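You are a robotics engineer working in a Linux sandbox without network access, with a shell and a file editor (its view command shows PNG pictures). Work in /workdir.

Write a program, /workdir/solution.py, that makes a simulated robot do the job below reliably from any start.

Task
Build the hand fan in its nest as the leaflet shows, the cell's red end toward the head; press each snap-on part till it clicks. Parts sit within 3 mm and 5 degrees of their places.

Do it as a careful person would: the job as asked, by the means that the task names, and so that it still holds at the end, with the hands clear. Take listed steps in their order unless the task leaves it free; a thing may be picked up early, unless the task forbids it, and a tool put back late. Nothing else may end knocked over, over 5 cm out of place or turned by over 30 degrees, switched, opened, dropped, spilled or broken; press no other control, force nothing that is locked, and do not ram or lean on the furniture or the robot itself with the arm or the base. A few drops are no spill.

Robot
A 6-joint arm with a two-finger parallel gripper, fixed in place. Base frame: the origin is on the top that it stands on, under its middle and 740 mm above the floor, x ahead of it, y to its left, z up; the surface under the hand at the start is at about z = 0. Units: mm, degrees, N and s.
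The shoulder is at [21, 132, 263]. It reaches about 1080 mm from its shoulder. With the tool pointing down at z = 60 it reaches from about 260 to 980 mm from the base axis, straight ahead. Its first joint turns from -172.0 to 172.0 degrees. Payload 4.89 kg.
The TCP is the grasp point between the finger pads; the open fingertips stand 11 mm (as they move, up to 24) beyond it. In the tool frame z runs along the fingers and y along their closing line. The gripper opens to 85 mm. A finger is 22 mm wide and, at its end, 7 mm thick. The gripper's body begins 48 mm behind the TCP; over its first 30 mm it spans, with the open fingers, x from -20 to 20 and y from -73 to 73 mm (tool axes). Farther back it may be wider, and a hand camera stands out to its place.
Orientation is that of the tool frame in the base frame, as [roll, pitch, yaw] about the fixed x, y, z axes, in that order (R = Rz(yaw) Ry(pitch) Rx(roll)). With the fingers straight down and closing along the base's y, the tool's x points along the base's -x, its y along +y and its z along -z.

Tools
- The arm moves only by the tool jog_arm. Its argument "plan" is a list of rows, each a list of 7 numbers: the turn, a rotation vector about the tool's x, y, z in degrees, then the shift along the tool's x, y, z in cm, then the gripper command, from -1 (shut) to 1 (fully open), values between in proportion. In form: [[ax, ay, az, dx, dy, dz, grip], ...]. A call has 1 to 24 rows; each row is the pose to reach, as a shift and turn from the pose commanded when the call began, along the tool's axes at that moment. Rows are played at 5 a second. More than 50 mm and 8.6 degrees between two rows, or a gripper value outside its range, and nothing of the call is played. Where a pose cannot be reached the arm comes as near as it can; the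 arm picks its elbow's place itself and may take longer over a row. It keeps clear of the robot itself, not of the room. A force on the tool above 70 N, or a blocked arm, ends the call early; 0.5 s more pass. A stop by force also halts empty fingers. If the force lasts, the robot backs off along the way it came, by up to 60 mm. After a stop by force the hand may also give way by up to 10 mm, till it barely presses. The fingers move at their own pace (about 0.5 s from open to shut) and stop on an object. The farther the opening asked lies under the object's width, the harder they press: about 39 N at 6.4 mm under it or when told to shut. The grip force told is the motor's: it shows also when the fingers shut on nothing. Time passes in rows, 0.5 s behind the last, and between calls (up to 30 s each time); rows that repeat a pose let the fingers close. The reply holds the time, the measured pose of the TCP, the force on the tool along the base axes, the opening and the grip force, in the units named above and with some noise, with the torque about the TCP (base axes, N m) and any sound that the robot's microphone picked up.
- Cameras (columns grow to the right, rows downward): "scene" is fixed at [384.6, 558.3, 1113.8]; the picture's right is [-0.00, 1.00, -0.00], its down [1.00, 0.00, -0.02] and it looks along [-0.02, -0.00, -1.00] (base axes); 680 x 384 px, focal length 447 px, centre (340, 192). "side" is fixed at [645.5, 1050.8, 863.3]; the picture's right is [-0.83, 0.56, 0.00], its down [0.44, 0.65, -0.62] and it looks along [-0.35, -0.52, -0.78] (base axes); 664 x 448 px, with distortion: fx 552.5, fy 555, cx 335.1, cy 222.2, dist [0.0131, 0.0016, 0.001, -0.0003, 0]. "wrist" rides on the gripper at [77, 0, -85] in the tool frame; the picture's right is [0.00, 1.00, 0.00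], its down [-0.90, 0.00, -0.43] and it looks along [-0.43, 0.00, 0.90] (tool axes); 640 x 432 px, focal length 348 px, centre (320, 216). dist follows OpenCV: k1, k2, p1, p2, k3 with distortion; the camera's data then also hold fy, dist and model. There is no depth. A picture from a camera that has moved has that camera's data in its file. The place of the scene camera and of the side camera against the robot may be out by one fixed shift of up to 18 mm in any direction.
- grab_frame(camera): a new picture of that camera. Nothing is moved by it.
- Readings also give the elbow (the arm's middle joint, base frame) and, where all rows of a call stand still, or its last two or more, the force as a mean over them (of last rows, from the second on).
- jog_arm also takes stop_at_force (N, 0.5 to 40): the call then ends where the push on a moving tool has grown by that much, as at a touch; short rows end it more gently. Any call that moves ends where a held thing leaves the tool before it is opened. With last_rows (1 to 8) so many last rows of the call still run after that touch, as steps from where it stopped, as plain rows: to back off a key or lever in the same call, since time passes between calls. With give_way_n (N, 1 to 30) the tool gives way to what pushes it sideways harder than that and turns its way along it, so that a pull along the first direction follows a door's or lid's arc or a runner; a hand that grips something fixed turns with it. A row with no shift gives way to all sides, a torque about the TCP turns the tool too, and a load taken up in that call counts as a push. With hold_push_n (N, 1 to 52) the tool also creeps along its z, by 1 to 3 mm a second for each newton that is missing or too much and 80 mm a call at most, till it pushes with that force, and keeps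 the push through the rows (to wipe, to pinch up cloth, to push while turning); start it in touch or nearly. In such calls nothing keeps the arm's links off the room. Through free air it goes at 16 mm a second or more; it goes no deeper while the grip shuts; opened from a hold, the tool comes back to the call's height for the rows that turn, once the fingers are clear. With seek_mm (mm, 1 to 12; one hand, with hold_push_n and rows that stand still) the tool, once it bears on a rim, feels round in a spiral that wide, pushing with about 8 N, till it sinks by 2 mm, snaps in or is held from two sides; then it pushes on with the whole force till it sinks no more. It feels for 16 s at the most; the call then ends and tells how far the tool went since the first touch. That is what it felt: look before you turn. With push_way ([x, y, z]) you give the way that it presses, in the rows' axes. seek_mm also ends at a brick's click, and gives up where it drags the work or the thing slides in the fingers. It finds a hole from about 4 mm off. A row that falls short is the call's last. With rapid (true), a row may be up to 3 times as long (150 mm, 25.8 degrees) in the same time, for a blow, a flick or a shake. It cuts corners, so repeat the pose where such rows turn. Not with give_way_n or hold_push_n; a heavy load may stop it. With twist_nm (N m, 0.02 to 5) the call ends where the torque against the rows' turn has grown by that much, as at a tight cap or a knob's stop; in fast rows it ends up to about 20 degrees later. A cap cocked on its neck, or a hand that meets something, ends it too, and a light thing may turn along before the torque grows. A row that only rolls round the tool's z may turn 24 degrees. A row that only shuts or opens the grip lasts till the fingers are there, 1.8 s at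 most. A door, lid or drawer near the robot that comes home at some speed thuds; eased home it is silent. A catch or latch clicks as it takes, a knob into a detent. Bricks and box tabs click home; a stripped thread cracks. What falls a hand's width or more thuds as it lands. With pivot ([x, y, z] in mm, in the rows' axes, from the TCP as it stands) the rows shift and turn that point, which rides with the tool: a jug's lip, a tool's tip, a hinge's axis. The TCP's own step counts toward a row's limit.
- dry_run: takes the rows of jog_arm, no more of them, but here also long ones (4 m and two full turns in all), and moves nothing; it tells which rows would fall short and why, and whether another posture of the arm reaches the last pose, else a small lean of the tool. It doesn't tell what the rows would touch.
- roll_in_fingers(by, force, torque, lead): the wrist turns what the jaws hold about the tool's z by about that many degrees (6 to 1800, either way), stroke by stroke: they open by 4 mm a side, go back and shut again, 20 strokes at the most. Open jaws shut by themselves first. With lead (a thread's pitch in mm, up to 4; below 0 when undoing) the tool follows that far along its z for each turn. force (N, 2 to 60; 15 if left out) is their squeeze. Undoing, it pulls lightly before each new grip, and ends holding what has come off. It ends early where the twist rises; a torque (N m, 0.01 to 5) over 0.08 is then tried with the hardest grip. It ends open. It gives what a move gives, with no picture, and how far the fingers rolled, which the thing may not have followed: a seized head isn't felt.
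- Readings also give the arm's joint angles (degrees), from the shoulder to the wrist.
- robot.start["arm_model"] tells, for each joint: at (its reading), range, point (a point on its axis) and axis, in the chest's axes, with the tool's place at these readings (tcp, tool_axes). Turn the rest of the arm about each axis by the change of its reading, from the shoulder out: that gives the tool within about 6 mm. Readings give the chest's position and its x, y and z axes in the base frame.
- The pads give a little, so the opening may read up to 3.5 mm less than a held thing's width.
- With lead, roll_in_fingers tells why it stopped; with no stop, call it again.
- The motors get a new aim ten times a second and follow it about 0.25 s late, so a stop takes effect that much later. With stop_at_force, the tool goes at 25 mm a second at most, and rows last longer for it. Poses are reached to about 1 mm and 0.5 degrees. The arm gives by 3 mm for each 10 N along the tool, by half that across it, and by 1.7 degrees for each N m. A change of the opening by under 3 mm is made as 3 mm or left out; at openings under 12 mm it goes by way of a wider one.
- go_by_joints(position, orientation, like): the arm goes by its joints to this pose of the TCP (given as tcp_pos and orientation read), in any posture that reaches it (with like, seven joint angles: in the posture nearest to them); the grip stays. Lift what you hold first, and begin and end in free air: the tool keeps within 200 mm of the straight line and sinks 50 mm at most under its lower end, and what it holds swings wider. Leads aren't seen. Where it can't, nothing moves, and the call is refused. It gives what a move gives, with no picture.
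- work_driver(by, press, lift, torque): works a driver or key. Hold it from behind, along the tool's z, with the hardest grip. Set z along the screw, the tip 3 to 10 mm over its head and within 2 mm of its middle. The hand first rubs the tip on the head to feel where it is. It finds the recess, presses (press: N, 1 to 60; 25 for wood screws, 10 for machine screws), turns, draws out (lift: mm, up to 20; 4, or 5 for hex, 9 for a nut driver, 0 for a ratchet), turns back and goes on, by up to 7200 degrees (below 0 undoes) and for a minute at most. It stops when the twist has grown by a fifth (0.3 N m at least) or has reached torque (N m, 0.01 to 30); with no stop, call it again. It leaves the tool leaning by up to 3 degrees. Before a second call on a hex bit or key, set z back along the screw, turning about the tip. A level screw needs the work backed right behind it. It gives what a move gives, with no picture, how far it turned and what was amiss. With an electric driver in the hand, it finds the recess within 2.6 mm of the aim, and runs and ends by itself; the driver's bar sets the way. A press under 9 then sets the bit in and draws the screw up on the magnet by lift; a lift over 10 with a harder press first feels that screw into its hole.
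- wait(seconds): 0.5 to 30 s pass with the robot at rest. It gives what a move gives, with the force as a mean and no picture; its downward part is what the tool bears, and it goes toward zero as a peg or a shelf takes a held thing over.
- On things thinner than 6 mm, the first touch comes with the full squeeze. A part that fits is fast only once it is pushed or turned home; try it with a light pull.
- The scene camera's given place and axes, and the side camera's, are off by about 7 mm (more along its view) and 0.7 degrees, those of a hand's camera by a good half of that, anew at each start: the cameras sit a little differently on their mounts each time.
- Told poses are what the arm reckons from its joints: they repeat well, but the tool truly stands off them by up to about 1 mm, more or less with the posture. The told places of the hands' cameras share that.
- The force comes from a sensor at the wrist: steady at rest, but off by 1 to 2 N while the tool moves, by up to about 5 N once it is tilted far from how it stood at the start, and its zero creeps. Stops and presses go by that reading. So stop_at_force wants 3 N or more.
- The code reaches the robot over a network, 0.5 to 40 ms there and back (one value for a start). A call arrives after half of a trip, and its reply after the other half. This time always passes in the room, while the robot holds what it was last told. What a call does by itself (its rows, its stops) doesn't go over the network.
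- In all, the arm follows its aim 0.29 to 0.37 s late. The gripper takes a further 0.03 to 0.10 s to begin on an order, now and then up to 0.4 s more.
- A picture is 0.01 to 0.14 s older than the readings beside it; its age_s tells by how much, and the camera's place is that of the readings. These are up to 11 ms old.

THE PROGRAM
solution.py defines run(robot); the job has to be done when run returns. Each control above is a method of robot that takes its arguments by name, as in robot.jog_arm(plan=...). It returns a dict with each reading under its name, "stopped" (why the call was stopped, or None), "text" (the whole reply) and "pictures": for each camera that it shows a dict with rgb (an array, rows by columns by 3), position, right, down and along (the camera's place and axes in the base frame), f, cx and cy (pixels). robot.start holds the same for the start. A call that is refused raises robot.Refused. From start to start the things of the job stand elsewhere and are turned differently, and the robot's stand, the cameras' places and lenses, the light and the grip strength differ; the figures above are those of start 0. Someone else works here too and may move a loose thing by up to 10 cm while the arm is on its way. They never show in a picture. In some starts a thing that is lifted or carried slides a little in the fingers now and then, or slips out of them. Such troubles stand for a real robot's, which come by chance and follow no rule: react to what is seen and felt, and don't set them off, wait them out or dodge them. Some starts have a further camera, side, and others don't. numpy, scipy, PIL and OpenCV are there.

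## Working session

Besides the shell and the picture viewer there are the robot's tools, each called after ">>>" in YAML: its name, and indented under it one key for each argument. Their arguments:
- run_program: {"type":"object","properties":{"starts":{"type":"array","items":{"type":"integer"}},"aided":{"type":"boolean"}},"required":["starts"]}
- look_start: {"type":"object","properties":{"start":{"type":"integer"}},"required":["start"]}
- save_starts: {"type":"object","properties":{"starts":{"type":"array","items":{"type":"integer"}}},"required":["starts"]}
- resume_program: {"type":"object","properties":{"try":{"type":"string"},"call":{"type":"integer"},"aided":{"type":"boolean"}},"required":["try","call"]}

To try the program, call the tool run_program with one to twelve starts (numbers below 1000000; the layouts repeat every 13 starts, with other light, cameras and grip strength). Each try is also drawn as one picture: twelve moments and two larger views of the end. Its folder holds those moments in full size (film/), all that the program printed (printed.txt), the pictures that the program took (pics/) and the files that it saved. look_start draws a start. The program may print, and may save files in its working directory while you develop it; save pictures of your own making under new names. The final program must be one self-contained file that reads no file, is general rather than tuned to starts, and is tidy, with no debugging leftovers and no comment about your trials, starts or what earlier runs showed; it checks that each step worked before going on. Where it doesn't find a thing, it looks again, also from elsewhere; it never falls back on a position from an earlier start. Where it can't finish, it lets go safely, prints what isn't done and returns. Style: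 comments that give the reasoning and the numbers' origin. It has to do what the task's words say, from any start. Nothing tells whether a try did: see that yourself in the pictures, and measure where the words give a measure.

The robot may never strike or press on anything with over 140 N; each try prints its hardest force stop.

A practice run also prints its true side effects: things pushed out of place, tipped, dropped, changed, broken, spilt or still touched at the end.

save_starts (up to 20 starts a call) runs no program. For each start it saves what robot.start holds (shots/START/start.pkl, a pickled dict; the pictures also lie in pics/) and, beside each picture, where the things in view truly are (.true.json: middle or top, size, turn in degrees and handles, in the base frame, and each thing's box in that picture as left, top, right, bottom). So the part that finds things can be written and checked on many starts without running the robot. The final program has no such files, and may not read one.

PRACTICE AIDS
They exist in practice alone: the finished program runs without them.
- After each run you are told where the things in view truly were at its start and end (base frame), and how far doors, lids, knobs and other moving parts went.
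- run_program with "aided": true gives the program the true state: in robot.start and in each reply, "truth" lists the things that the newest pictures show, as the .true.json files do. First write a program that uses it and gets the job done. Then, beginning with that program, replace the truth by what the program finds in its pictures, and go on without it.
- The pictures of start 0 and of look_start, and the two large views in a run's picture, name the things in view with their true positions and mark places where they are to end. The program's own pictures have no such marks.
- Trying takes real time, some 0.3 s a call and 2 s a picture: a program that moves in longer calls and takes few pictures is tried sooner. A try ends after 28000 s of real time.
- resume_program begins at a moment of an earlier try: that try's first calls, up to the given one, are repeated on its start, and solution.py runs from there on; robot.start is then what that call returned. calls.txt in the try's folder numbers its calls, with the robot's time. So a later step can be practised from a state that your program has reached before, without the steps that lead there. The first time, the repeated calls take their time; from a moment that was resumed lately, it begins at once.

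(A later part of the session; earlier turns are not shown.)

```bash
cd /workdir; cat src/d_vision.py src/e_arm.py
```

```text
# ---------------------------------------------------------------- pictures

# Maps of the bench cover all that the arm reaches, in cells of 2 mm; columns run along x and rows along y.
MESH, EXTENT, MAP = 2, 1100, (1101, 1101)


def cells(points):
    return ((np.asarray(points)[..., :2] + EXTENT) / MESH).round().astype(np.int32)


def disc(radius):
    size = 2 * round(radius / MESH) + 1
    return cv2.getStructuringElement(cv2.MORPH_ELLIPSE, (size, size))


# The hand camera in the tool frame, from the robot's data sheet.
CAMERA = pose((77, 0, -85), np.array([[0, 1, 0], [-0.90277, 0, -0.43013], [-0.43013, 0, 0.90277]]).T)


def reach_of_tips(gap):
    """How far the fingertips stand beyond the TCP: they swing on 57 mm links (11 mm open, 24.6 at most)."""
    return 11.2 + 0.96 * (np.sqrt(57.15 ** 2 - (gap / 2 - 4.9) ** 2) - 43.05)


def finger_boxes(gap):
    """Pad, finger and links of each side, as boxes in the tool frame."""
    tip, y = reach_of_tips(gap), gap / 2
    side = [box(-11, 11, y, y + 7.5, tip - 38, tip),
            np.vstack([rectangle(-8, 8, y + 7, y + 9, tip - 10), box(-8, 8, y + 7, y + 21, tip - 55, tip - 22)]),
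            np.vstack([rectangle(-19, 19, y - 1, y + 27, tip - 40), rectangle(-20, 20, 5, 73, -55)])]
    return [corners * (1, sign, 1) for corners in side for sign in (1, -1)]


class View:
    """A picture with its camera; for the hand camera, also the correction to its told pose, the TCP and the gap."""

    def __init__(self, picture, mount=np.eye(4), tcp=None, gap=None):
        self.rgb = picture['rgb'].astype(np.float32)
        self.size = np.array(self.rgb.shape[1::-1])
        axes = Rotation.from_matrix(np.array([picture[k] for k in ('right', 'down', 'along')]).T)
        self.told = pose(picture['position'], axes.as_matrix())
        if tcp is not None:
            # The told places of the camera and of the TCP disagree by up to 1 mm; moves go by the TCP's.
            self.told[:3, 3] += tcp - at(self.told @ inv(CAMERA))
        self.camera = self.told @ mount
        self.hand = self.told @ inv(CAMERA)
        self.focal = np.array([picture['f'], picture.get('fy', picture['f'])])
        self.centre = np.array([picture['cx'], picture['cy']]) - 0.5
        self.robot = [POLE, *STAND.bodies, *(apply(self.hand, body) for body in (finger_boxes(gap) if gap else []))]
        self.screens = [faces(body) for body in self.robot]
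        smooth = cv2.GaussianBlur(self.rgb, (0, 0), 0.7)
        self.slopes = [cv2.Sobel(smooth, -1, dx, 1 - dx, scale=1 / 8) for dx in (1, 0)]
        # Most of a picture is plain, so the median slope tells the grain; an edge has to stand well over it.
        self.faint = 0.8 + 2 * np.median(norm(self.slopes[0], axis=2))

    def hide(self, shape, T):
        """From now on, edges behind the shape at the pose T are not expected to show."""
        self.screens += [planes @ inv(T) for planes in shape.solids]

    def project(self, points, camera=None):
        local = apply(inv(self.camera if camera is None else camera), points)
        return self.centre + self.focal * local[..., :2] / np.maximum(local[..., 2:], 1)

    def inside(self, pixels, margin=3):
        return ((pixels > margin) & (pixels < self.size - 1 - margin)).all(-1)

    @property
    def matrix(self):
        """Takes points of the base frame to pixels, both in homogeneous form."""
        return np.vstack([np.c_[np.diag(self.focal), self.centre], Z]) @ inv(self.camera)[:3]

    @property
    def rays(self):
        """The direction in which each pixel looks."""
        pixels = np.dstack(np.meshgrid(*map(np.arange, self.size)))
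        return np.dstack([(pixels - self.centre) / self.focal, np.ones(self.size[::-1])]) @ self.camera[:3, :3].T

    def plan(self, image, z):
        """An image of this view's size redrawn on the map, as if all that it shows lay at the height z."""
        places = np.array([[MESH, 0, -EXTENT], [0, MESH, -EXTENT], [0, 0, z], [0, 0, 1]])
        return cv2.warpPerspective(image.astype(np.float32), self.matrix @ places, MAP,
                                   flags=cv2.INTER_LINEAR | cv2.WARP_INVERSE_MAP)

    def silhouette(self, bodies, brush=5):
        """Which pixels the convex bodies (corners in the base frame) take up, painted with a brush that wide."""
        mask = np.zeros(self.size[::-1], np.uint8)
        for body in bodies:
            depth = apply(inv(self.camera), body)[:, 2] - 10
            ahead = body[depth > 0]
            # What reaches behind the camera is cut off 10 mm before it.
            cuts = [a + (b - a) * p / (p - q) for a, p in zip(ahead, depth[depth > 0])
                    for b, q in zip(body[depth <= 0], depth[depth <= 0])]
            if len(ahead):
                cv2.fillConvexPoly(mask, cv2.convexHull(self.project([*ahead, *cuts]).round().astype(np.int32)), 1)
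        return cv2.dilate(mask, np.ones((brush, brush))) > 0

    def colours(self):
        """For each pixel, from 0 to 1, how much it looks like each material; brightness does not count."""
        r, g, b = np.log(cv2.GaussianBlur(self.rgb, (0, 0), 0.8) + 5).transpose(2, 0, 1)

        def over(value, limit):
            return np.clip(0.5 + (value - limit) / 0.1, 0, 1)

        # As (r - g, b - g) the bench reads about (-0.6, -0.17), white and grey (0, 0), the blue things (-0.4, 0.3
        # or more) and the board (-0.6, -0.35). Glare draws each toward white. The board's green is only some 0.16
        # yellower than the bench's, which colour casts could undo, so it is judged against the bench.
        yellow = g - b + 0.25 * (r - g)
        bench = np.median(np.append(yellow[(g - r > 0.3) & (g > b)], 0))
        return dict(grey=over(r - g, -0.17) * over(g - r, -0.35) * over(g - b, -0.12), red=over(r - g, 0.45),
                    blue=over(b - g, 0.08), green=over(yellow - bench, 0.09) * over(g - r, 0.17))

    def clarity(self):
        """How well each pixel shows the bench: best straight under the camera, not at all behind the robot."""
        steepness = np.maximum(-self.rays[..., 2] / norm(self.rays, axis=2), 0)
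        return steepness ** 8 * (steepness > 0.5) * ~self.silhouette(self.robot)

    def tint(self, bodies, colour):
        """The share of the bodies' silhouette that has the colour, as far as the robot leaves it in sight."""
        mask = self.silhouette(bodies, 1) & ~self.silhouette(self.robot)
        return self.colours[colour][mask].sum() / (mask.sum() + 10)

    def brightness(self, points):
        """How bright the picture is at the points; 1 is where its brightest twentieth begins."""
        columns, rows = np.clip(self.project(points).round(), 0, self.size - 1).astype(int).T
        return (np.median(self.rgb[rows, columns]) + 1) / np.percentile(self.rgb, 95)

    def outline(self, shape, T):
        """The shape's edge points that should show, with their pixels and the edges' normals there."""
        points, tangents = shape.edges(apply(inv(T), at(self.camera)))
        pixels = self.project(apply(T, points))
        along = self.project(apply(T, points + 0.1 * tangents)) - pixels
        normals = along[:, ::-1] * (-1, 1) / (norm(along, axis=1, keepdims=True) + 1e-9)
        keep = self.inside(pixels) & ~hidden(apply(T, points), at(self.camera), self.screens)
        return points[keep], pixels[keep], normals[keep]

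    def changes(self, earlier):
        """For each pixel, from 0 to 1, how much it shows something else than an earlier view from the same place."""
        places = at(self.camera) + self.rays * (25 - self.camera[2, 3]) / self.rays[..., 2:]
        then = cv2.remap(earlier.rgb, earlier.project(places).astype(np.float32), None, cv2.INTER_LINEAR,
                         borderMode=cv2.BORDER_REPLICATE)
        # The shell's play in the nest may have moved its edges and its fine grille by a pixel or two.
        now, then = (np.log(cv2.GaussianBlur(rgb, (0, 0), 1.5) + 25) for rgb in (self.rgb, then))
        now -= np.median(now - then, axis=(0, 1))  # the exposure varies
        excess = now - np.clip(now, cv2.erode(then, np.ones((3, 3))), cv2.dilate(then, np.ones((3, 3))))
        # A change of hue cannot be a shadow, so it counts threefold.
        change = abs(excess).max(2) + 2 * np.ptp(excess, axis=2)
        return np.clip(change / 0.15 - 0.3, 0, 1) * ~self.silhouette(self.robot)

    def keep(self, mask):
        """Forgets all edges but those in or next to the mask."""
        mask = cv2.dilate(mask.astype(np.uint8), np.ones((5, 5)))[..., None]
        self.slopes = [slope * mask for slope in self.slopes]

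    def directions(self, blur=0):
        """The edges' directions as double angles: a match scores 1, texture averages 0, and contrast hardly counts."""
        gx, gy = self.slopes
        xx, xy, yy = (gx * gx).sum(2), (gx * gy).sum(2), (gy * gy).sum(2)
        field = np.dstack([xx - yy, 2 * xy]) / (xx + yy + 4 * self.faint ** 2)[..., None]
        return cv2.GaussianBlur(field, (0, 0), blur) if blur else field

    def nearest_edges(self, pixels, normals, reach):
        """For each pixel, the offset along its normal to the best edge within reach (nan if none)."""
        steps = np.arange(-reach - 0.5, reach + 0.6, 0.5)
        where = (pixels[:, None] + steps[:, None] * normals[:, None]).astype(np.float32)
        gx, gy = (cv2.remap(g, where, None, cv2.INTER_CUBIC) for g in self.slopes)
        nx, ny = normals.T[:, :, None, None]
        across, along = norm(gx * nx + gy * ny, axis=2), norm(gx * ny - gy * nx, axis=2)
        before, here, after = across[:, :-2], across[:, 1:-1], across[:, 2:]
        peak = (here >= before) & (here > after) & (here > self.faint) & (here > 1.5 * along[:, 1:-1])
        merit = peak * here / (here + 3 * self.faint) * (1 - 0.6 * (steps[1:-1] / reach) ** 2)
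        best = np.arange(len(pixels)), merit.argmax(1)
        vertex = 0.25 * (before - after)[best] / np.minimum((before - 2 * here + after)[best], -1e-6)
        return np.where(peak[best], steps[1:-1][best[1]] + vertex, np.nan)


def lattice(radius, step, height=0):
    """Shifts a step apart, within a radius sideways and a height up and down."""
    level, upright = (np.arange(-(span // step), span // step + 1) * step for span in (radius, height))
    return np.array([p for p in itertools.product(level, level, upright) if norm(p[:2]) <= radius])


def distinct(pixels):
    """The numbers of those pixels that are left when each square of four keeps one."""
    return np.sort(np.unique(pixels // 2 @ (1, 1000), return_index=True)[1])


def search(views, shape, guesses, shifts, blur=0):
    """Tries each guess with all the shifts; gives the poses whose edges best follow the pictures', best first."""
    fields, results = [view.directions(blur) for view in views], []
    for T in guesses:
        scores = np.zeros(len(shifts))
        for view, field in zip(views, fields):
            points, pixels, normals = view.outline(shape, T)
            count = len(distinct(pixels))
            if count:
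                some = distinct(pixels)[np.linspace(0, count - 1, min(count, 160 // len(views))).astype(int)]
                lens = view.matrix.astype(np.float32)
                starts, steps = lens[:, :3] @ apply(T, points[some]).T + lens[:, 3:], lens[:, :3] @ shifts.T
                u, v, w = starts.astype(np.float32)[:, :, None] + steps.astype(np.float32)[:, None]
                nx, ny = normals[some].T
                found = cv2.remap(field, u / w, v / w, cv2.INTER_LINEAR)
                scores += ((nx * nx - ny * ny) @ found[..., 0] + 2 * nx * ny @ found[..., 1]) * count / len(some)
        results.append((scores.max(), pose(shifts[scores.argmax()]) @ T))
    return [T for _, T in sorted(results, key=lambda result: -result[0])]


def refine(views, shape, T, freedom, reaches=(3, 2, 1.5), frame=None, mount_freedom=(0,) * 6, seen=None):
    """Fits the shape's pose to the edges in the views.

    freedom holds how far the pose may plausibly be off along and about each axis of the frame (0: not at all;
    the frame is the shape's own if none is given), mount_freedom the same for the hand camera, which is then corrected in the views.
    seen may give for each view the pose at which the shape appears in it, if that is far from T.
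    Gives the pose and the support: the share of the shape's edges that the pictures show within a pixel.
    """
    spread = np.r_[freedom, mount_freedom].astype(float)
    free = np.flatnonzero(spread)
    cameras = [view.camera for view in views]
    frame = T if frame is None else frame
    x, support = np.zeros(12), 0

    def moved(x):
        return frame @ nudge(x[:6]) @ inv(frame) @ T

    for reach in reaches:
        matches, expected = [], 0
        for view, camera, start in zip(views, cameras, seen or [moved(x)] * len(views)):
            points, pixels, normals = view.outline(shape, start)
            expected += len(points)
            if len(points):
                offsets = view.nearest_edges(pixels, normals, reach)
                ok = ~np.isnan(offsets)
                matches.append((view, camera, points[ok], (pixels * normals).sum(1)[ok] + offsets[ok], normals[ok]))
        if sum(len(match[2]) for match in matches) < 12:
            return T, 0

        def misses(x):
            placed, mount = moved(x), nudge(x[6:])
            return np.concatenate([(view.project(apply(placed, points), camera @ mount) * normals).sum(1) - found
                                   for view, camera, points, found, normals in matches])

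        for _ in range(4):
            r = misses(x)
            J = np.stack([(misses(x + 0.01 * np.eye(12)[i]) - r) / 0.01 for i in free], axis=1)
            # Cauchy weights drop false edges. Neighbouring samples err alike, so 40 count as independent per view.
            scale = max(0.4, reach / 4, np.median(np.abs(r)))
            w = min(1, 40 * len(views) / len(r)) / (0.4 ** 2 * (1 + (r / scale) ** 2))
            x[free] -= np.linalg.solve(J.T @ (w[:, None] * J) + np.diag(spread[free] ** -2),
                                       J.T @ (w * r) + x[free] / spread[free] ** 2)
        for view, camera in zip(views, cameras):
            view.camera = camera @ nudge(x[6:])
        support, seen = (np.abs(misses(x)) < 1).sum() / expected, None
    return moved(x), support


# ---------------------------------------------------------------- the arm

class Trouble(Exception):
    """A step did not work out; a fresh attempt may."""


class Missing(Exception):
    """The job cannot go on."""


WIDEST = 85  # the gripper's full opening
STIFFNESS = 10 / 3  # N for each mm that the arm gives along the tool; twice that across it


def between(A, B, step=45, twist=8):
    """Poses along the straight line from A to B, no farther apart than a row may be."""
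    six = six_of(inv(A) @ B)
    count = int(max(1, np.ceil(norm(six[:3]) / step), np.ceil(norm(six[3:]) / twist)))
    return [A @ nudge(six * k / count) for k in range(1, count + 1)]


class Linkage:
    """The arm's geometry in its usual posture; the link lengths are those of the arm model."""

    def __init__(self, start):
        model = start['arm_model']
        self.origin = np.add(model['point'][0], start['chest position'])
        self.limits = np.delete(model['range'], 2, axis=0)  # the third of the seven joints is a dummy
        self.limits[2] = 20, 160  # a straighter elbow moves the hand poorly; a sharper one meets the robot's body

    def solve(self, T):
        """Joint angles and the centres of the two elbow and three wrist housings; None if out of reach."""
        x, _, z, place = T[:3].T
        wrist = place - 242.1 * z - self.origin
        if norm(wrist[:2]) < 160:
            return None
        j1 = bearing(wrist) - np.degrees(np.arcsin(134 / norm(wrist[:2])))
        out, side = heading(j1), heading(j1 + 90)
        if abs(z @ side) > 0.9:
            return None
        back = unit(np.cross(side, z))
        u, v = (wrist + 100 * back) @ out, (wrist + 100 * back)[2]
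        cosine = (u * u + v * v - 425 ** 2 - 392 ** 2) / (2 * 425 * 392)
        if abs(cosine) > 1:
            return None
        j3 = np.arccos(cosine)
        j2 = np.arctan2(u, v) - np.arctan2(392 * np.sin(j3), 425 + 392 * cosine)
        j4 = j2 + j3 + np.arctan2(-back[2], -back @ out)
        j6 = np.arctan2(np.cross(back, x) @ z, back @ x)
        joints = np.r_[j1, np.degrees([j2, j3, j4, np.arccos(z @ side), j6])]
        elbow = 425 * (np.sin(j2) * out + np.cos(j2) * Z)
        return joints, self.origin + [elbow + 138 * side, elbow, wrist + 100 * back - 134 * side, wrist + 100 * back, wrist]

    def margin(self, T):
        """How many degrees the joints stay from their limits at T (negative if it cannot be reached)."""
        solution = self.solve(T)
        if solution is None:
            return -99
        room = np.minimum(solution[0] - self.limits[:, 0], self.limits[:, 1] - solution[0])
        return room.min()

    def axes(self, joints):
        j1, j2, j3, j4, j5, j6 = joints
        return (turn(Z, j1) @ turn(Y, j2 + j3 - j4) @ turn(X, 90 - j5) @ turn(Z, 180 - j6) @ DOWN)[:3, :3]

    def at_ease(self, T):
        """T moved toward or away from the base to where the hand can turn and rise freely."""
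        wrist = (at(T) - 242.1 * T[:3, 2] - self.origin) * (1, 1, 0)
        return pose(unit(wrist) * np.clip(norm(wrist), 420, 750) - wrist) @ T

    def swing(self, A, B):
        """Poses from A to B round the base, with the wrist turning the way that its limits allow."""
        joints = [self.solve(T)[0] for T in (A, B)]
        wrists = [at(T) - 242.1 * T[:3, 2] - self.origin for T in (A, B)]
        polar = [np.array([norm(w[:2]), bearing(w), at(T)[2]]) for w, T in zip(wrists, (A, B))]

        def point(t):
            radius, angle, height = polar[0] + (polar[1] - polar[0]) * t
            axes = self.axes(joints[0] + (joints[1] - joints[0]) * t)
            place = self.origin + radius * heading(angle) + 242.1 * axes[:, 2]
            return pose((place[0], place[1], height), axes)

        fine = [point(t) for t in np.linspace(0, 1, 9)]
        count = int(np.ceil(8 * max((np.array(apart(P, Q)) / (45, 8)).max() for P, Q in zip(fine, fine[1:]))))
        return [point(k / count) for k in range(1, count)] + [B]


class Arm:
    """Moves the tool to poses in the base frame. Rows count from the commanded pose, so that is tracked."""

    def __init__(self, robot):
        self.robot, self.reading = robot, robot.start
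        self.linkage = Linkage(robot.start)
        self.goal, self.opening = self.pose, self.gap
        self.clicked, self.tare = False, np.zeros(3)

    @property
    def pose(self):
        axes = Rotation.from_euler('xyz', self.reading['orientation'], degrees=True)
        return pose(self.reading['tcp_pos'], axes.as_matrix())

    @property
    def gap(self):
        return self.reading['finger_gap']

    @property
    def force(self):
        """The force on the tool, against the reading when it last began to feel its way."""
        return self.reading['wrist_force'] - self.tare

    @property
    def push(self):
        return self.force[2]

    def rows(self, poses):
        rows, last = [], np.zeros(3)
        for T in poses:
            step, twist = np.split(six_of(inv(self.goal) @ T), 2)
            # Past half a revolution, a rotation vector has to grow on and not flip.
            last = twist - 360 * unit(twist) if norm(twist - last) > 200 else twist
            rows.append(np.r_[last, step / 10, min(1, 2 * self.opening / WIDEST - 1)].tolist())
        return rows

    def accepts(self, poses):
        """Whether the robot, which alone knows its own body and stand, can pass through the poses."""
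        some = np.unique(np.linspace(len(poses) - 1, 0, 24).round().astype(int))
        return 'fall short' not in self.robot.dry_run(plan=self.rows([poses[k] for k in some]))['text']

    def call(self, poses, **options):
        """Plays one call's rows; True if the touch that was asked for ended them."""
        try:
            self.reading = self.robot.jog_arm(plan=self.rows(poses), **options)
        except self.robot.Refused as refusal:
            raise Trouble(str(refusal)) from refusal
        self.clicked |= 'snap' in str(self.reading.get('heard'))
        stopped = self.reading['stopped']
        if 'seek_mm' in options:
            self.goal = self.pose
        elif not stopped:
            self.goal = poses[-1]
        elif 'as was asked' in stopped:
            way = unit(at(poses[-1]) - at(self.goal))
            self.goal = pose(way * (way @ (at(self.pose) - at(self.goal)))) @ self.goal
            return True
        else:
            self.goal = self.pose
            raise Trouble(stopped)
        return False

    def follow(self, poses):
        """Goes through the poses, in free air."""
        while poses:
            # Beyond half a revolution the rows' rotation vectors would lie farther apart than their poses.
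            batch = list(itertools.takewhile(lambda T: apart(self.goal, T)[1] < 170, poses[:24]))
            poses = poses[len(batch):]
            self.call(batch)
            distance, angle = apart(self.goal, self.pose)
            if distance > 6 or angle > 4:
                self.goal = self.pose
                raise Trouble('the arm fell short of a pose')
            if distance > 1 or angle > 0.5:
                # Poses are reached to 1 mm and 0.5 degrees; more than that is drift in the tracking.
                self.goal = self.goal @ nudge(0.7 * six_of(inv(self.goal) @ self.pose))
                poses = between(self.goal, poses[0]) + poses[1:] if poses else []

    def move(self, T, step=45):
        self.follow(between(self.goal, T, step))

    def settle(self, T):
        """Goes to T and takes out what is left of the sideways error; the arm ignores steps under 0.8 mm."""
        self.move(shift(z=2) @ T, 10)
        self.tare += self.force
        for _ in range(3):
            miss = (at(T) - at(self.pose)) * (1, 1, 0)
            if norm(miss) < 0.25:
                break
            self.call([pose(miss - 0.8 * Z) @ self.goal])

    def feel(self, depth, step=1.5):
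        """Goes down to the height depth, or until the push on the tool has grown by 4 N."""
        self.tare += self.force
        poses = between(self.goal, shift(z=depth - self.pose[2, 3]) @ self.goal, step)
        for first in range(0, len(poses), 24):
            if self.call(poses[first:first + 24], stop_at_force=4):
                break

    def ease(self):
        """Takes the push off, so that nothing springs when the fingers open."""
        for _ in range(3):
            if self.push > 4:
                self.call([shift(z=self.push / STIFFNESS) @ self.goal])

    def rise(self, height):
        self.move(shift(z=height) @ self.goal, 15)

    def grip(self, opening):
        self.opening = max(0, opening)
        self.call([self.goal])
```

```bash
cd /workdir; cat src/f_room.py src/g_find.py
```

```text
# ---------------------------------------------------------------- keeping clear

def skin(corners, spacing):
    """Points all over the surface of the corners' convex hull."""
    points = []
    for triangle in corners[ConvexHull(corners).simplices]:
        n = int(np.ceil(norm(triangle - np.roll(triangle, 1, axis=0), axis=1).max() / spacing))
        points.append([(i, j, n - i - j) for i in range(n + 1) for j in range(n + 1 - i)] @ triangle / n)
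    points = np.vstack(points)
    return points[np.unique((points / (0.6 * spacing)).round(), axis=0, return_index=True)[1]]


# Behind the fingers, in the tool frame: the gripper's body, the wrist sensor, and the camera on its bracket.
BODY = np.vstack([skin(corners, 14) for corners in
                  (box(-20, 20, -73, 73, -78, -48), cylinder(48, -200, -78), box(30, 98, -21, 21, -130, -65))])
# The arm's housings reach 65 mm from their centres, and the forearm's end some 80 mm down, so 100 mm are kept free
# under them. Their upper halves can meet nothing that the lower ones miss.
HOUSING = np.array([65 * np.cos(dip) * heading(a) - 100 * np.sin(dip) * Z
                    for a in range(0, 360, 30) for dip in (0, 0.5, 1, 1.5)])


@functools.cache
def hand_points(gap):
    """Points on the hand, in the tool frame."""
    return np.vstack([BODY] + [np.vstack([corners, skin(corners, 8)]) for corners in finger_boxes(gap)])


@functools.cache
def sweep_points(width, opening):
    """Points on the room that the fingers sweep as they close from an opening on a width, in the tool frame."""
    return np.vstack([skin(np.vstack(ends), 2.5) for ends in zip(finger_boxes(width), finger_boxes(opening))])


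class Room:
    """What is known to stand on the bench."""

    def __init__(self, linkage):
        self.linkage = linkage
        self.things = {'stand': (STAND, shift())}  # name: (shape, pose)

    def __getitem__(self, name):
        return self.things[name][1]

    def bodies(self, names):
        return [body for name in names if name in self.things for body in self.things[name][0].placed(self[name])]

    def floor(self, place):
        """The height of what a thing would lie on at a place: the bench, or the plate of a fixture."""
        for name in {'nest', 'rest', 'holder'} & set(self.things):
            plate, point = self.things[name][0].bodies[0], apply(inv(self[name]), place)
            if (plate.min(0) < point)[:2].all() and (point < plate.max(0))[:2].all():
                return plate[:, 2].max()
        return 0

    def beside_nest(self, place):
        """How far a place is from the nest's plate."""
        plate, point = NEST.bodies[0], apply(inv(self['nest']), place)
        return norm((point - np.clip(point, plate.min(0), plate.max(0)))[:2])

    def relief(self, margin, without=(), centre=0, zoom=1):
        """Gives a function that tells how high things stand at points, with all of them widened by the margin.

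        With a zoom it is that much finer, and holds only around the centre.
        """
        heights = np.full(MAP, -0.1, np.float32)  # under 0 where the bench is bare
        bodies = self.bodies(name for name in self.things if name not in without)
        for body in sorted(bodies, key=lambda body: body[:, 2].max()):
            top = body[:, 2].max() + min(margin - 1.2, 1)
            cv2.fillConvexPoly(heights, cv2.convexHull(cells((body - centre) * zoom)), top)
        heights = cv2.dilate(heights, disc(margin * zoom)).T
        return lambda points: heights[tuple(np.clip(cells((points - centre) * zoom), 0, MAP[0] - 1).T)]

    def free_places(self, near):
        """Places on the bench that are clear all round and easy to reach, the nearest first."""
        places = apply(self['nest'], list(itertools.product(range(-380, 1, 30), range(-480, 481, 30), [0])))
        reach = norm((places - self.linkage.origin)[:, :2], axis=1)
        places = places[(self.relief(50)(places) < 0) & (reach > 400) & (reach < 780)]
        return places[np.argsort(norm(places - near, axis=1))]

    def robot_points(self, T, hand):
        joints = self.linkage.solve(T)[1]
        centres = np.vstack([joints, np.linspace(joints[1], joints[2], 6)[1:-1]])
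        return np.vstack([apply(T, hand), (centres[:, None] + HOUSING).reshape(-1, 3)])

    def lift(self, T, hand, relief):
        """How far the tool would have to rise from T for the hand and the arm to clear the relief."""
        points = self.robot_points(T, hand)
        return (relief(points) - points[:, 2]).max()

    def overhang(self, T, hand):
        """How far the robot stands out toward the walls, which are just past the bench's back and right edges."""
        if self.linkage.margin(T) < 0:
            return np.inf
        if 'nest' not in self.things:
            return 0
        # The nest is bolted square to the bench, 350 mm from the one edge and 640 mm from the other.
        x, y, _ = apply(inv(self['nest']), self.robot_points(T, hand)).T
        return max(0, x.max() - 330, -640 - y.min())

    def fits(self, T, hand, relief, rise=0):
        """Whether the tool can stand at T, and rise from there."""
        return (self.overhang(T, hand) == 0 and self.lift(T, hand, relief) <= 0
                and self.overhang(shift(z=rise) @ T, hand) == 0)

    def route(self, stops, hand, pace):
        """Rows through the stops: straight up, round the base low over whatever is in the way, and straight down."""
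        way = stops[:1] + [T for P, Q in zip(stops, stops[1:]) for T in self.linkage.swing(P, Q)]
        if pace < 1:  # a load is kept low
            way = [shift(z=min(stop[2, 3] for stop in stops) - T[2, 3]) @ T for T in way]
        if not all(map(self.linkage.solve, way)):
            return None
        # Passing 12 mm over at least 20 mm also clears any small part that is no longer where it was seen.
        relief = self.relief(18)
        level = np.array([T[2, 3] for T in way])
        needed = level + [max(0, self.lift(T, hand, lambda points: np.maximum(relief(points), 20) + 12)) for T in way]
        # The arm cuts corners, so it climbs a row early, comes down a row late and pauses at both ends.
        blocked = np.pad(np.where(needed > level, needed, 0), 1)
        needed = np.max([needed, blocked[:-2], blocked[2:]], axis=0)
        way = [shift(z=z) @ T for z, T in zip(needed - level, way)]
        overhangs = [self.overhang(T, hand) for T in way]
        if max(overhangs) == np.inf or max(overhangs) > overhangs[0] + 10:
            return None
        way = [stops[0], way[0], *way, way[-1], stops[-1]]
        return [T for P, Q in zip(way, way[1:]) for T in between(P, Q, 48 * pace, 8.3 * pace ** 0.5)]

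# ---------------------------------------------------------------- finding things

def nest_candidates(view):
    """Rough poses of the nest, best first: where a pale plate with a dark ring and two dark bars matches the map."""
    shown = view.plan(np.ones(view.size[::-1]), 15)[::2, ::2] > 0.99
    pale = np.sqrt(view.plan(view.rgb.min(2), 15))[::2, ::2]
    pale[~shown] = np.median(pale[shown])
    ticks = np.arange(-160, 161, 2 * MESH)
    grid = np.dstack([*np.meshgrid(ticks, ticks), np.zeros((len(ticks),) * 2)])
    yaws, scores = range(0, 360, 5), []
    for yaw in yaws:
        x, y, _ = np.moveaxis(apply(shift(-62.5) @ turn(Z, -yaw), grid), 2, 0)
        r = np.hypot(x, y)
        dark = ((r > 35) & (r < 50)) | ((abs(x + 60) < 7) & (abs(y) < 18)) | ((abs(x + 128) < 7) & (abs(y) < 28))
        plate = (abs(x + 62.5) < 122.5) & (abs(y) < 65) & ~dark
        # The ring gets three times the weight, so that it counts about as much as the outline.
        weight = (abs(x + 62.5) < 140) * (abs(y) < 83) * (1 + 2 * (r < 60))
        weight = weight / weight.sum()
        pattern = plate - (weight * plate).sum()
        variance = cv2.filter2D(pale ** 2, -1, weight) - cv2.filter2D(pale, -1, weight) ** 2
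        scores.append(cv2.filter2D(pale, -1, weight * pattern)
                      / np.sqrt((np.maximum(variance, 0) + 1) * (weight * pattern ** 2).sum()))
    best, which = np.max(scores, axis=0), np.argmax(scores, axis=0)
    # Other things correlate by 0.5 at the most.
    peaks = np.argwhere((best == cv2.dilate(best, np.ones((31, 31)))) & shown & (best > 0.52))
    return [flat(2 * MESH * peak[::-1] - EXTENT, yaws[which[tuple(peak)]]) @ shift(62.5)
            for peak in sorted(peaks, key=lambda peak: -best[tuple(peak)])]


def mosaic(views, colour, z, known):
    """A map of how much each place at the height z shows the colour, where the known bodies do not hide it."""
    weights = [view.clarity * ~view.silhouette(known) for view in views]
    total = sum(view.plan(weight * view.colours[colour], z) for view, weight in zip(views, weights))
    return total / (sum(view.plan(weight, z) for view, weight in zip(views, weights)) + 1e-4)


def coloured(look, T):
    """The bodies of a thing at the pose T that have its colour."""
    return look.shape.placed(T) if look.patch is None else [apply(T, look.patch)]


def candidates(patches, look):
    """Level poses at which the thing's footprint has the colour and the band around it has not, with their scores."""
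    size = int(norm(look.shape.corners, axis=1).max() / MESH) + 8
    x, y, width, height = cv2.boundingRect(cv2.dilate((patches > 0.5).astype(np.uint8), np.ones((21, 21))))
    if not width:
        return []
    patches = patches[y:y + height, x:x + width]
    yaws, scores = range(0, look.period or 1, 12), []
    for yaw in yaws:
        footprint = np.zeros((2 * size + 1,) * 2, np.float32)
        for body in coloured(look, turn(Z, yaw) @ look.lying):
            cv2.fillConvexPoly(footprint, cv2.convexHull((body[:, :2] / MESH + size).round().astype(np.int32)), 1)
        band = cv2.dilate(footprint, disc(10)) - cv2.dilate(footprint, disc(2))
        scores.append(cv2.filter2D(patches, -1, footprint / footprint.sum() - band / band.sum(),
                                   borderType=cv2.BORDER_CONSTANT))
    best, which = np.max(scores, axis=0), np.argmax(scores, axis=0)
    peaks = np.argwhere((best == cv2.dilate(best, np.ones((17, 17)))) & (best > 0.25))
    return [(best[tuple(peak)], flat(MESH * (peak[::-1] + (x, y)) - EXTENT, yaws[which[tuple(peak)]]))
            for peak in sorted(peaks, key=lambda peak: -best[tuple(peak)])]


def best_views(views, shape, T):
    """The one or two views that show most of the shape from nearest by."""
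    def quality(view):
        corners = view.project(apply(T, shape.corners))
        columns, rows = corners[view.inside(corners)].astype(int).T
        return (view.clarity[rows, columns] ** 0.3).sum() / norm(at(view.camera) - at(T))

    views = sorted(views, key=quality, reverse=True)[:2]
    return [view for view in views if quality(view) >= 0.4 * quality(views[0])]


def measure(views, look, T, radius, swivel):
    """Fits a thing that lies within a radius and a swivel of the pose T; gives its pose and the support."""
    F = T @ inv(look.lying)
    yaws = range(-swivel, swivel + 1, 3) if look.period else (0,)
    heights, _, pitches = ((-play, 0, play) if play > 1 else (0,) for play in look.play)
    guesses = [F @ turn(Z, yaw) @ shift(z=z) @ turn(Y, pitch) @ look.lying
               for yaw in yaws for z in heights for pitch in pitches]
    freedom = (4, 4, *look.play, 4 * bool(look.period))
    fits = [refine(views, look.shape, S, freedom, (4, 3, 2, 1.5), S @ inv(look.lying))
            for S in search(views[:1], look.shape, guesses, lattice(radius, 0.8))[:len(heights) + len(pitches) - 1]]
    return max(fits, key=lambda fit: fit[1], default=(T, 0))


def end_for_end(look, T):
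    middle = pose(apply(T, look.shape.middle))
    return middle @ turn(Z, 180) @ inv(middle) @ T


def identify(views, look, F):
    """Fits a thing at a candidate's level pose, whose colour patch does not tell which end is which."""
    views = best_views(views, look.shape, F @ look.lying)
    if look.shape is CELL:
        return measure(views, look, F @ look.lying, 6, 180)
    ends = [F @ look.lying, end_for_end(look, F @ look.lying)][:1 + (look.period == 360)]
    return max((measure(views, look, T, 10, 36 if look.period < 360 else 12) for T in ends), key=lambda fit: fit[1])


def attitudes(look):
    """All the ways in which a thing may be turned, 15 degrees apart, or 12 mm at the ends of a long thing."""
    step = min(15, int(700 / look.shape.radius))
    spins = [turn(Y, -90)] if look.shape is CELL else [turn(Z, spin) for spin in range(0, look.period or 1, step)]
    return [turn(Z, yaw) @ turn(Y, tilt) @ spin for tilt in range(0, look.tumble + 1, step) for spin in spins
            for yaw in np.linspace(0, 360, max(1, round(360 / step * np.sin(np.radians(tilt)))), endpoint=False)]


def evidence(views, shape, T):
    """The number of the shape's edge points that show, less half the number of those that should and do not."""
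    total = 0
    for view in views:
        _, pixels, normals = view.outline(shape, T)
        if len(pixels):
            shows = abs(view.nearest_edges(pixels, normals, 1.5)) < 1
            total += len(distinct(pixels[shows])) - len(distinct(pixels[~shows])) / 2
    return total


def hole_in_sight(views, T):
    """Above 0 if the views show the dark hole in the underside of a knob at T, under 0 if they show a plain face."""
    hole, face = (apply(T, circle(radius, 0)) for radius in (1.2, 6))
    return sum(0.7 - view.brightness(hole) / view.brightness(face)
               for view in views if unit(at(T) - at(view.camera)) @ T[:3, 2] > 0.3)


def right_way_round(name, views, T):
    """Whether the cell's red end or the board's white socket is where the pose T has it; edges hardly tell that."""
    if name == 'cell':
        return max(view.tint(coloured(LOOKS[name], T), 'red') for view in views) > 0.3
    # The socket's top reads 0.8 or more, the dark components at the board's other end 0.3 or less.
    socket = apply(T, rectangle(-3.2, -2.2, -3, 3, 17.6))
    return name != 'board' or np.median([view.brightness(socket) for view in views]) > 0.5


def measure_fallen(views, masks, look, places, anchor):
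    """Fits a thing that may lie any way up, with its anchor point at that of the places which the masks show best."""
    shape, places = look.shape, places.reshape(-1, 3)
    size = shape.radius * views[0].focal[0] / views[0].camera[2, 3]  # in pixels
    votes = np.zeros(len(places))
    for view, mask in zip(views, masks):
        pixels = view.project(places)
        columns, rows = pixels[view.inside(pixels)].round().astype(int).T
        votes[view.inside(pixels)] += cv2.GaussianBlur(mask.astype(np.float32), (0, 0), size / 3)[rows, columns] ** 0.5
    if votes.max() < 0.2 * len(views):
        return shift(), 0
    guesses = [pose(places[votes.argmax()]) @ R @ pose(-anchor) for R in attitudes(look)]
    step = 1.5 + shape.radius / 25
    guesses = search(views, shape, guesses, lattice(5 * step, step, 6 * step), 1 + size / 25)[:60]
    freedom = (5, 5, 5, 10 * (shape is not CELL), 10, 10 * bool(look.period))

    def best(guesses):
        guesses = search(views, shape, guesses, lattice(4, 1, 4), 1 + size / 60)[:30]
        fits = [refine(views, shape, T, freedom, (7, 5, 3, 2, 1.5), T @ pose(shape.middle)) for T in guesses]
        return max(fits, key=lambda fit: evidence(views, shape, fit[0]))[0]

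    # Many a part has nearly the same outline when it is turned over or end for end.
    T = best(guesses)
    flips = [pose(shape.middle) @ turn(axis, 180) @ pose(-shape.middle) for axis in (X, Y, Z)]
    T = best([T] + [shift(z=z) @ T @ flip for flip in flips for z in (-5, 0, 5)])
    if shape is KNOB:
        T = max((T, T @ flips[0]), key=lambda T: hole_in_sight(views, T))
    return refine(views, shape, T, freedom, (2, 1.5), T @ pose(shape.middle))
```

```bash
cd /workdir; cat src/h_job.py
```

```text
def gaze(place, yaw, height, slant=0.27):
    """The upright tool pose that puts the camera this high over a place, and slant times as far to one side.

    At a slant of 0.27 the place is in the finger-free part of the picture, at 0.7 between the open fingers.
    """
    return flat(place, yaw) @ shift(slant * height - CAMERA[0, 3], 0, height + CAMERA[2, 3]) @ DOWN


class Surveyor:
    """Takes the hand camera about and keeps the room's list of things up to date."""

    def __init__(self, robot):
        self.robot, self.arm = robot, Arm(robot)
        self.room = Room(self.arm.linkage)
        self.mount = np.eye(4)
        self.loose = list(LOOKS)  # the things that lie about
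        self.looks = dict(LOOKS)  # how each of them lies now
        self.lost = {}  # name: where a thing was when it went missing
        self.stations = []  # the tool poses from which the nest is watched,
        self.earlier = {}  # and the views from there after the last step that worked, by the station's number

    def look(self):
        picture = self.robot.grab_frame(camera='wrist')['pictures']['wrist']
        return View(picture, self.mount, at(self.arm.pose), self.arm.gap)

    def hand(self):
        return hand_points(round(max(self.arm.gap, self.arm.opening)))

    def pace(self):
        return 1

    def reach(self, T, onward=(), via=()):
        """Goes to T, by way of via if it can, if the robot can get there and on through the onward poses."""
        hand, here, linkage = self.hand(), self.arm.goal, self.arm.linkage
        for stops in ([here, *via, T], [here, T], [here, linkage.at_ease(here), linkage.at_ease(T), T]):
            rows = all(map(linkage.solve, stops)) and self.room.route(stops, hand, self.pace())
            if rows and self.arm.accepts([*rows, *onward]):
                self.arm.follow(rows)
                return True
        return False

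    def go(self, *targets, via=lambda T: ()):
        """Goes to the first of the poses that the robot can get to, and gives its number."""
        for number, T in enumerate(targets):
            if self.reach(T, via=via(T)):
                return number
        raise Trouble('no way leads there')

    def view_from(self, place, yaws, height, slant=0.27, leans=(0,)):
        """A view of a place. Leaning from or toward the base, the hand gets to places that are too near or too far."""
        hand, relief, across = self.hand(), self.room.relief(20), np.cross(Z, place - self.arm.linkage.origin)
        poses = [pose(place) @ turn(across, lean) @ pose(-place) @ gaze(place, yaw, height, slant)
                 for lean in leans for yaw in yaws]
        self.go(*(T for T in poses if self.room.fits(T, hand, relief)))
        return self.look()

    def views_round(self, place, yaw, height, slant=0.27, leans=(0, 15, -15, 30, -30)):
        """Yields views of a place from one side after the other, as far as the arm gets there."""
        self.arm.opening = WIDEST
        for side in (180, 90, 270, 0):
            with contextlib.suppress(Trouble):
                yield self.view_from(place, yaw + side + np.array([0, 20, -20]), height, slant, leans)

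    def watch_nest(self):
        self.arm.opening = WIDEST
        views = {number: self.look() for number, T in self.stations if self.reach(T)}
        self.stations.reverse()  # the next round begins where this one ended
        return views

    def find_nest(self):
        # With the camera 420 mm up, the fingers pass over all things, of which the leaflet is the highest.
        self.arm.move(flat(at(self.arm.goal), bearing(self.arm.goal[:3, 0]), 335) @ DOWN)
        pictures, origin = self.robot.start['pictures'], self.arm.linkage.origin
        for aside in (-30, 30, 0, None):
            for N in (N for name in ('scene', 'wrist') for N in nest_candidates(View(pictures[name]))[:2]):
                self.room.things['nest'] = NEST, N
                view = self.view_from(at(N), bearing(N[:3, 0]) + np.array([180, 160, 200, 135, 225]), 420)
                N = search([view], NEST, [N @ turn(Z, d) for d in range(-6, 7, 2)], lattice(50, 1.5))[0]
                N, support = refine([view], NEST, N, (5, 5, 4, 0, 0, 3))
                if support > 0.4:
                    self.room.things['nest'] = NEST, flat(at(N), bearing(N[:3, 0]))
                    return view
                del self.room.things['nest']
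            if aside is not None:
                # The arm may be hiding the nest. The scene camera hangs over the bench, so there is room near it.
                angle = bearing(pictures['scene']['position'] - origin) + aside
                self.go(gaze(origin + 500 * heading(angle), angle + 180, 420))
                pictures = {name: self.robot.grab_frame(camera=name)['pictures'][name] for name in ('scene', 'wrist')}
        raise Trouble('the nest is not to be seen')

    def find_leaflet(self, view):
        guesses = [self.room['nest'] @ shift(110, y) @ turn(Z, yaw) for y in range(-210, 211, 70)
                   for yaw in range(-12, 13)]
        L, support = refine([view], LEAFLET, search([view], LEAFLET, guesses, lattice(70, 2))[0], (5, 5, 0, 0, 0, 3))
        self.room.things['leaflet'] = LEAFLET, L

    def calibrate(self, first):
        """Finds how the hand camera truly sits: only then do views of the nest from all sides agree."""
        N = self.room['nest']
        views = [first, *self.views_round(apply(N, (-50, 0, 0)), bearing(N[:3, 0]), 200, leans=[0])]
        guesses = [shift(z=z) @ N for z in range(-18, 19, 3)]
        seen = [refine([view], NEST, search([view], NEST, guesses, lattice(24, 1))[0], (5, 5, 5, 0.5, 0.5, 3), (5, 3, 2))[0]
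                for view in views]
        # The camera's told place is off by some 4 mm and 0.5 degrees.
        N, support = refine(views, NEST, N, (5, 5, 0, 0, 0, 3), (2, 3, 2, 1.5), None, (4, 4, 7, 0.5, 0.5, 0.5), seen)
        if support < 0.6:
            raise Trouble('the views of the nest do not agree')
        self.room.things['nest'] = NEST, N
        self.mount = inv(first.told) @ first.camera
        self.earlier = dict(enumerate(views[1:]))
        self.stations = sorted(((number, view.hand) for number, view in self.earlier.items()),
                               key=lambda station: self.arm.linkage.solve(station[1])[0][5])
        return views

    def overviews(self, height):
        """Pictures that between them show all of the bench in front of the leaflet, as far as the arm reaches."""
        N, linkage = self.room['nest'], self.arm.linkage
        places = apply(N, list(itertools.product(range(-430, 140, 40), range(-500, 501, 40), [0])))
        radii = norm((places - linkage.origin)[:, :2], axis=1)
        places = places[(radii > 130) & (radii < 1050)]
        hand, relief = self.hand(), self.room.relief(20)
        stations = [gaze(place, yaw, height) for place in places[::3] for yaw in range(0, 360, 45)]
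        stations = [T for T in stations if norm((at(T) - linkage.origin)[:2]) > 370 and linkage.margin(T) > 5
                    and self.room.fits(T, hand, relief)]
        # The fingers leave the picture free down to a little under its middle; a border keeps whole parts inside.
        lens = View(self.robot.start['pictures']['wrist'])
        pixels = np.array([lens.project(places, T @ CAMERA) for T in stations])
        shows = lens.inside(pixels, 35) & (pixels[..., 1] < lens.centre[1] + 0.13 * lens.focal[1])
        views, unseen = [], np.ones(len(places), bool)
        while (shows & unseen).sum(1).max() > 4:
            travel = [norm(at(T) - at(self.arm.goal)) + 2 * apart(T, self.arm.goal)[1] for T in stations]
            best = np.argsort(np.divide(travel, 60) - (shows & unseen).sum(1) - 99 * (shows & unseen).any(1))[:12]
            unseen &= ~shows[best[self.go(*(stations[k] for k in best))]]
            views.append(self.look())
        return views

    def lookalikes(self, name):
        """The bodies of the known things whose colour could be taken for this thing's."""
        alike = [other for other, look in LOOKS.items() if other in ('shell', 'cell') or look.colour == LOOKS[name].colour]
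        return self.room.bodies(['leaflet', 'nest', 'fan', *alike])

    def patches(self, name, views):
        """Scores and level poses of the best four patches on the bench that have about the thing's colour and size."""
        look, found = LOOKS[name], []
        for score, F in views and candidates(mosaic(views, look.colour, look.height, self.lookalikes(name)), look):
            x, y, _ = apply(inv(self.room['nest']), at(F))
            if -480 < x < 250 and abs(y) < 620:
                found.append((score, shift(z=self.room.floor(at(F)) * (look.tumble > 90)) @ F))
        return found[:4]

    def enter(self, name, T, look=None):
        self.looks[name] = look or LOOKS[name]
        self.room.things[name] = LOOKS[name].shape, T
        self.lost.pop(name, None)

    def lose(self, name):
        self.lost[name] = at(self.room.things.pop(name)[1]) * (1, 1, 0)

    def find_all(self, names, views):
        """Looks for things that lie as they usually do, the larger ones first."""
        for name in names:
            self.room.things.pop(name, None)
        for name in names:
            fits = [(score, *identify(views, LOOKS[name], F)) for score, F in self.patches(name, views)]
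            score, T, support = max(fits, key=lambda fit: fit[0] * fit[2], default=(0, None, 0))
            if score * support > 0.2:
                self.enter(name, T)

    def survey(self):
        view = self.find_nest()
        self.find_leaflet(view)
        views = self.calibrate(view)
        self.find_leaflet(view)
        self.find_all(self.loose, views + self.overviews(360))

    def check_neighbours(self, place, views):
        """Measures the things round a place anew: a falling part may have knocked them, and the fingers pass close."""
        for name in self.loose:
            if name in self.room.things and norm(LOOKS[name].shape.placed(self.room[name])[0] - place, axis=1).min() < 70:
                look = self.looks[name]
                T, support = measure(best_views(views, look.shape, self.room[name]), look, self.room[name], 12, 12)
                if support > 0.5:
                    self.enter(name, T, look)

    def on_bench(self, name, views):
        """Yields fits for the patches in the views, each made from all sides close by."""
        look = LOOKS[name]
        anchor = look.shape.middle if look.patch is None else look.patch.mean(0)
        for _, F in self.patches(name, views)[:3]:
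            place = apply(F @ look.lying, anchor)
            yaw, height = bearing(place - self.arm.linkage.origin), 150 + look.shape.radius
            # Only a slanting view shows the end faces of a small part that lies on its side.
            close = list(self.views_round(place, yaw, height, 0.7 if look.shape.radius < 30 else 0.27))
            if close:
                self.check_neighbours(place, close)
                masks = [view.colours[look.colour] * ~view.silhouette(self.lookalikes(name)) for view in close]
                yield measure_fallen(close, masks, look, place + lattice(21, 3, 9), anchor)

    def in_nest(self, name):
        """Yields a fit for what is new on the nest and the fan. Pale on pale, a part shows only as a change."""
        views = {number: view for number, view in self.watch_nest().items() if number in self.earlier}
        masks = [view.changes(self.earlier[number]) for number, view in views.items()]
        for view, mask in zip(views.values(), masks):
            view.keep(mask > 0.3)
        places = apply(self.room['nest'], list(itertools.product(range(-195, 70, 3), range(-75, 76, 3), range(10, 75, 3))))
        if views:
            yield measure_fallen(list(views.values()), masks, LOOKS[name], places, LOOKS[name].shape.middle)

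    def near_last_place(self, name):
        """Yields fits for a thing around the place where it went missing."""
        place = self.lost[name]
        beside = self.room.beside_nest(place)
        if beside < 15:
            yield from self.in_nest(name)
        views = self.views_round(place, bearing(place - self.arm.linkage.origin), 330)
        yield from self.on_bench(name, list(itertools.islice(views, 3)))
        if 15 <= beside < 200:
            yield from self.in_nest(name)

    def all_over(self, name, height):
        """Yields fits for a thing anywhere on the bench. The others may have been moved too, so they are found anew."""
        views = self.overviews(height)
        self.find_all([other for other in self.loose if other != name and self.looks[other] is LOOKS[other]], views)
        yield from self.on_bench(name, views)

    def seek(self, name):
        """Gives the pose of a missing thing. Right fits show half of their edges or more, false ones up to half."""
        best = None, 0
        searches = [self.near_last_place(name)] if name in self.lost else []
        for fits in (*searches, self.all_over(name, 330), self.all_over(name, 260)):
            for fit in fits:
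                best = max(best, fit, key=lambda fit: fit[1])
                if best[1] > 0.6:
                    break
            if best[1] > 0.45:
                break
        if best[1] < 0.38:
            raise Missing(f'the {name} is nowhere to be seen')
        return best[0]

    def locate(self, name):
        """Makes sure that the room has the thing, and notes how it lies."""
        if name in self.room.things:
            return
        usual, T = LOOKS[name], self.seek(name)
        if name == 'board' and T[2, 0] > 0.98 and T[2, 2] > 0:
            # On its components its two ends look alike, but the top edge is the lower one.
            T = T @ shift(z=9.9) @ turn(X, 180) @ shift(z=-9.9)
        fallen = usual._replace(colour=None, period=360)
        for look in [usual] + [fallen._replace(lying=BOARD_ON_BACK)] * (name == 'board'):
            F = T @ inv(look.lying)
            level = flat(at(F), bearing(F[:3, 0]), self.room.floor(at(F)) * (look.tumble > 0))
            if np.less(apart(F, level), (3, 8)).all():
                self.enter(name, level @ look.lying, look)
                return
        self.enter(name, T, fallen._replace(lying=inv(flat(apply(T, usual.shape.middle), 0)) @ T, play=(0.5, 1, 1)))

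    def fallen(self, name):
        return self.looks[name].colour is None

    def stands(self, name):
        """Whether this is the board, standing in the holder's slot."""
        return self.looks[name] is STANDING_BOARD

    def sight(self, name, view, radius, swivel):
        """Measures a loose thing anew from close by."""
        look, T = self.looks[name], self.room[name]
        if self.stands(name):
            # It leans in the slot by a few degrees.
            H = self.sight('holder', view, radius, 3)
            foot = min((H @ slot for slot in SLOTS), key=lambda foot: apart(foot, T)[1])
            T = search([view], look.shape, [foot @ turn(Y, pitch) for pitch in range(-8, 9, 2)], lattice(0, 1))[0]
            T, support = refine([view], look.shape, T, (0.2, 2, 0.1, 0, 5, 2), (4, 3, 2, 1.5))
        else:
            if name == 'holder' and 'cell' in self.room.things:
                view.hide(*self.room.things['cell'])
            T, support = measure([view], look, T, radius, swivel)
            if name in ('board', 'cover') and not self.fallen(name):
                # From far above, their two ends look much the same.
                other, better = measure([view], look, end_for_end(look, T), 4, 3)
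                if better > max(0.6, support + 0.1):
                    self.enter(name, other)
                    raise Trouble(f'the {name} lies the other way round')
        if support < 0.3 if self.fallen(name) else support < 0.4 or view.tint(coloured(look, T), look.colour) < 0.3:
            self.lose(name)
            raise Trouble(f'the {name} is no longer where it was seen')
        self.enter(name, T, look)
        return T
```

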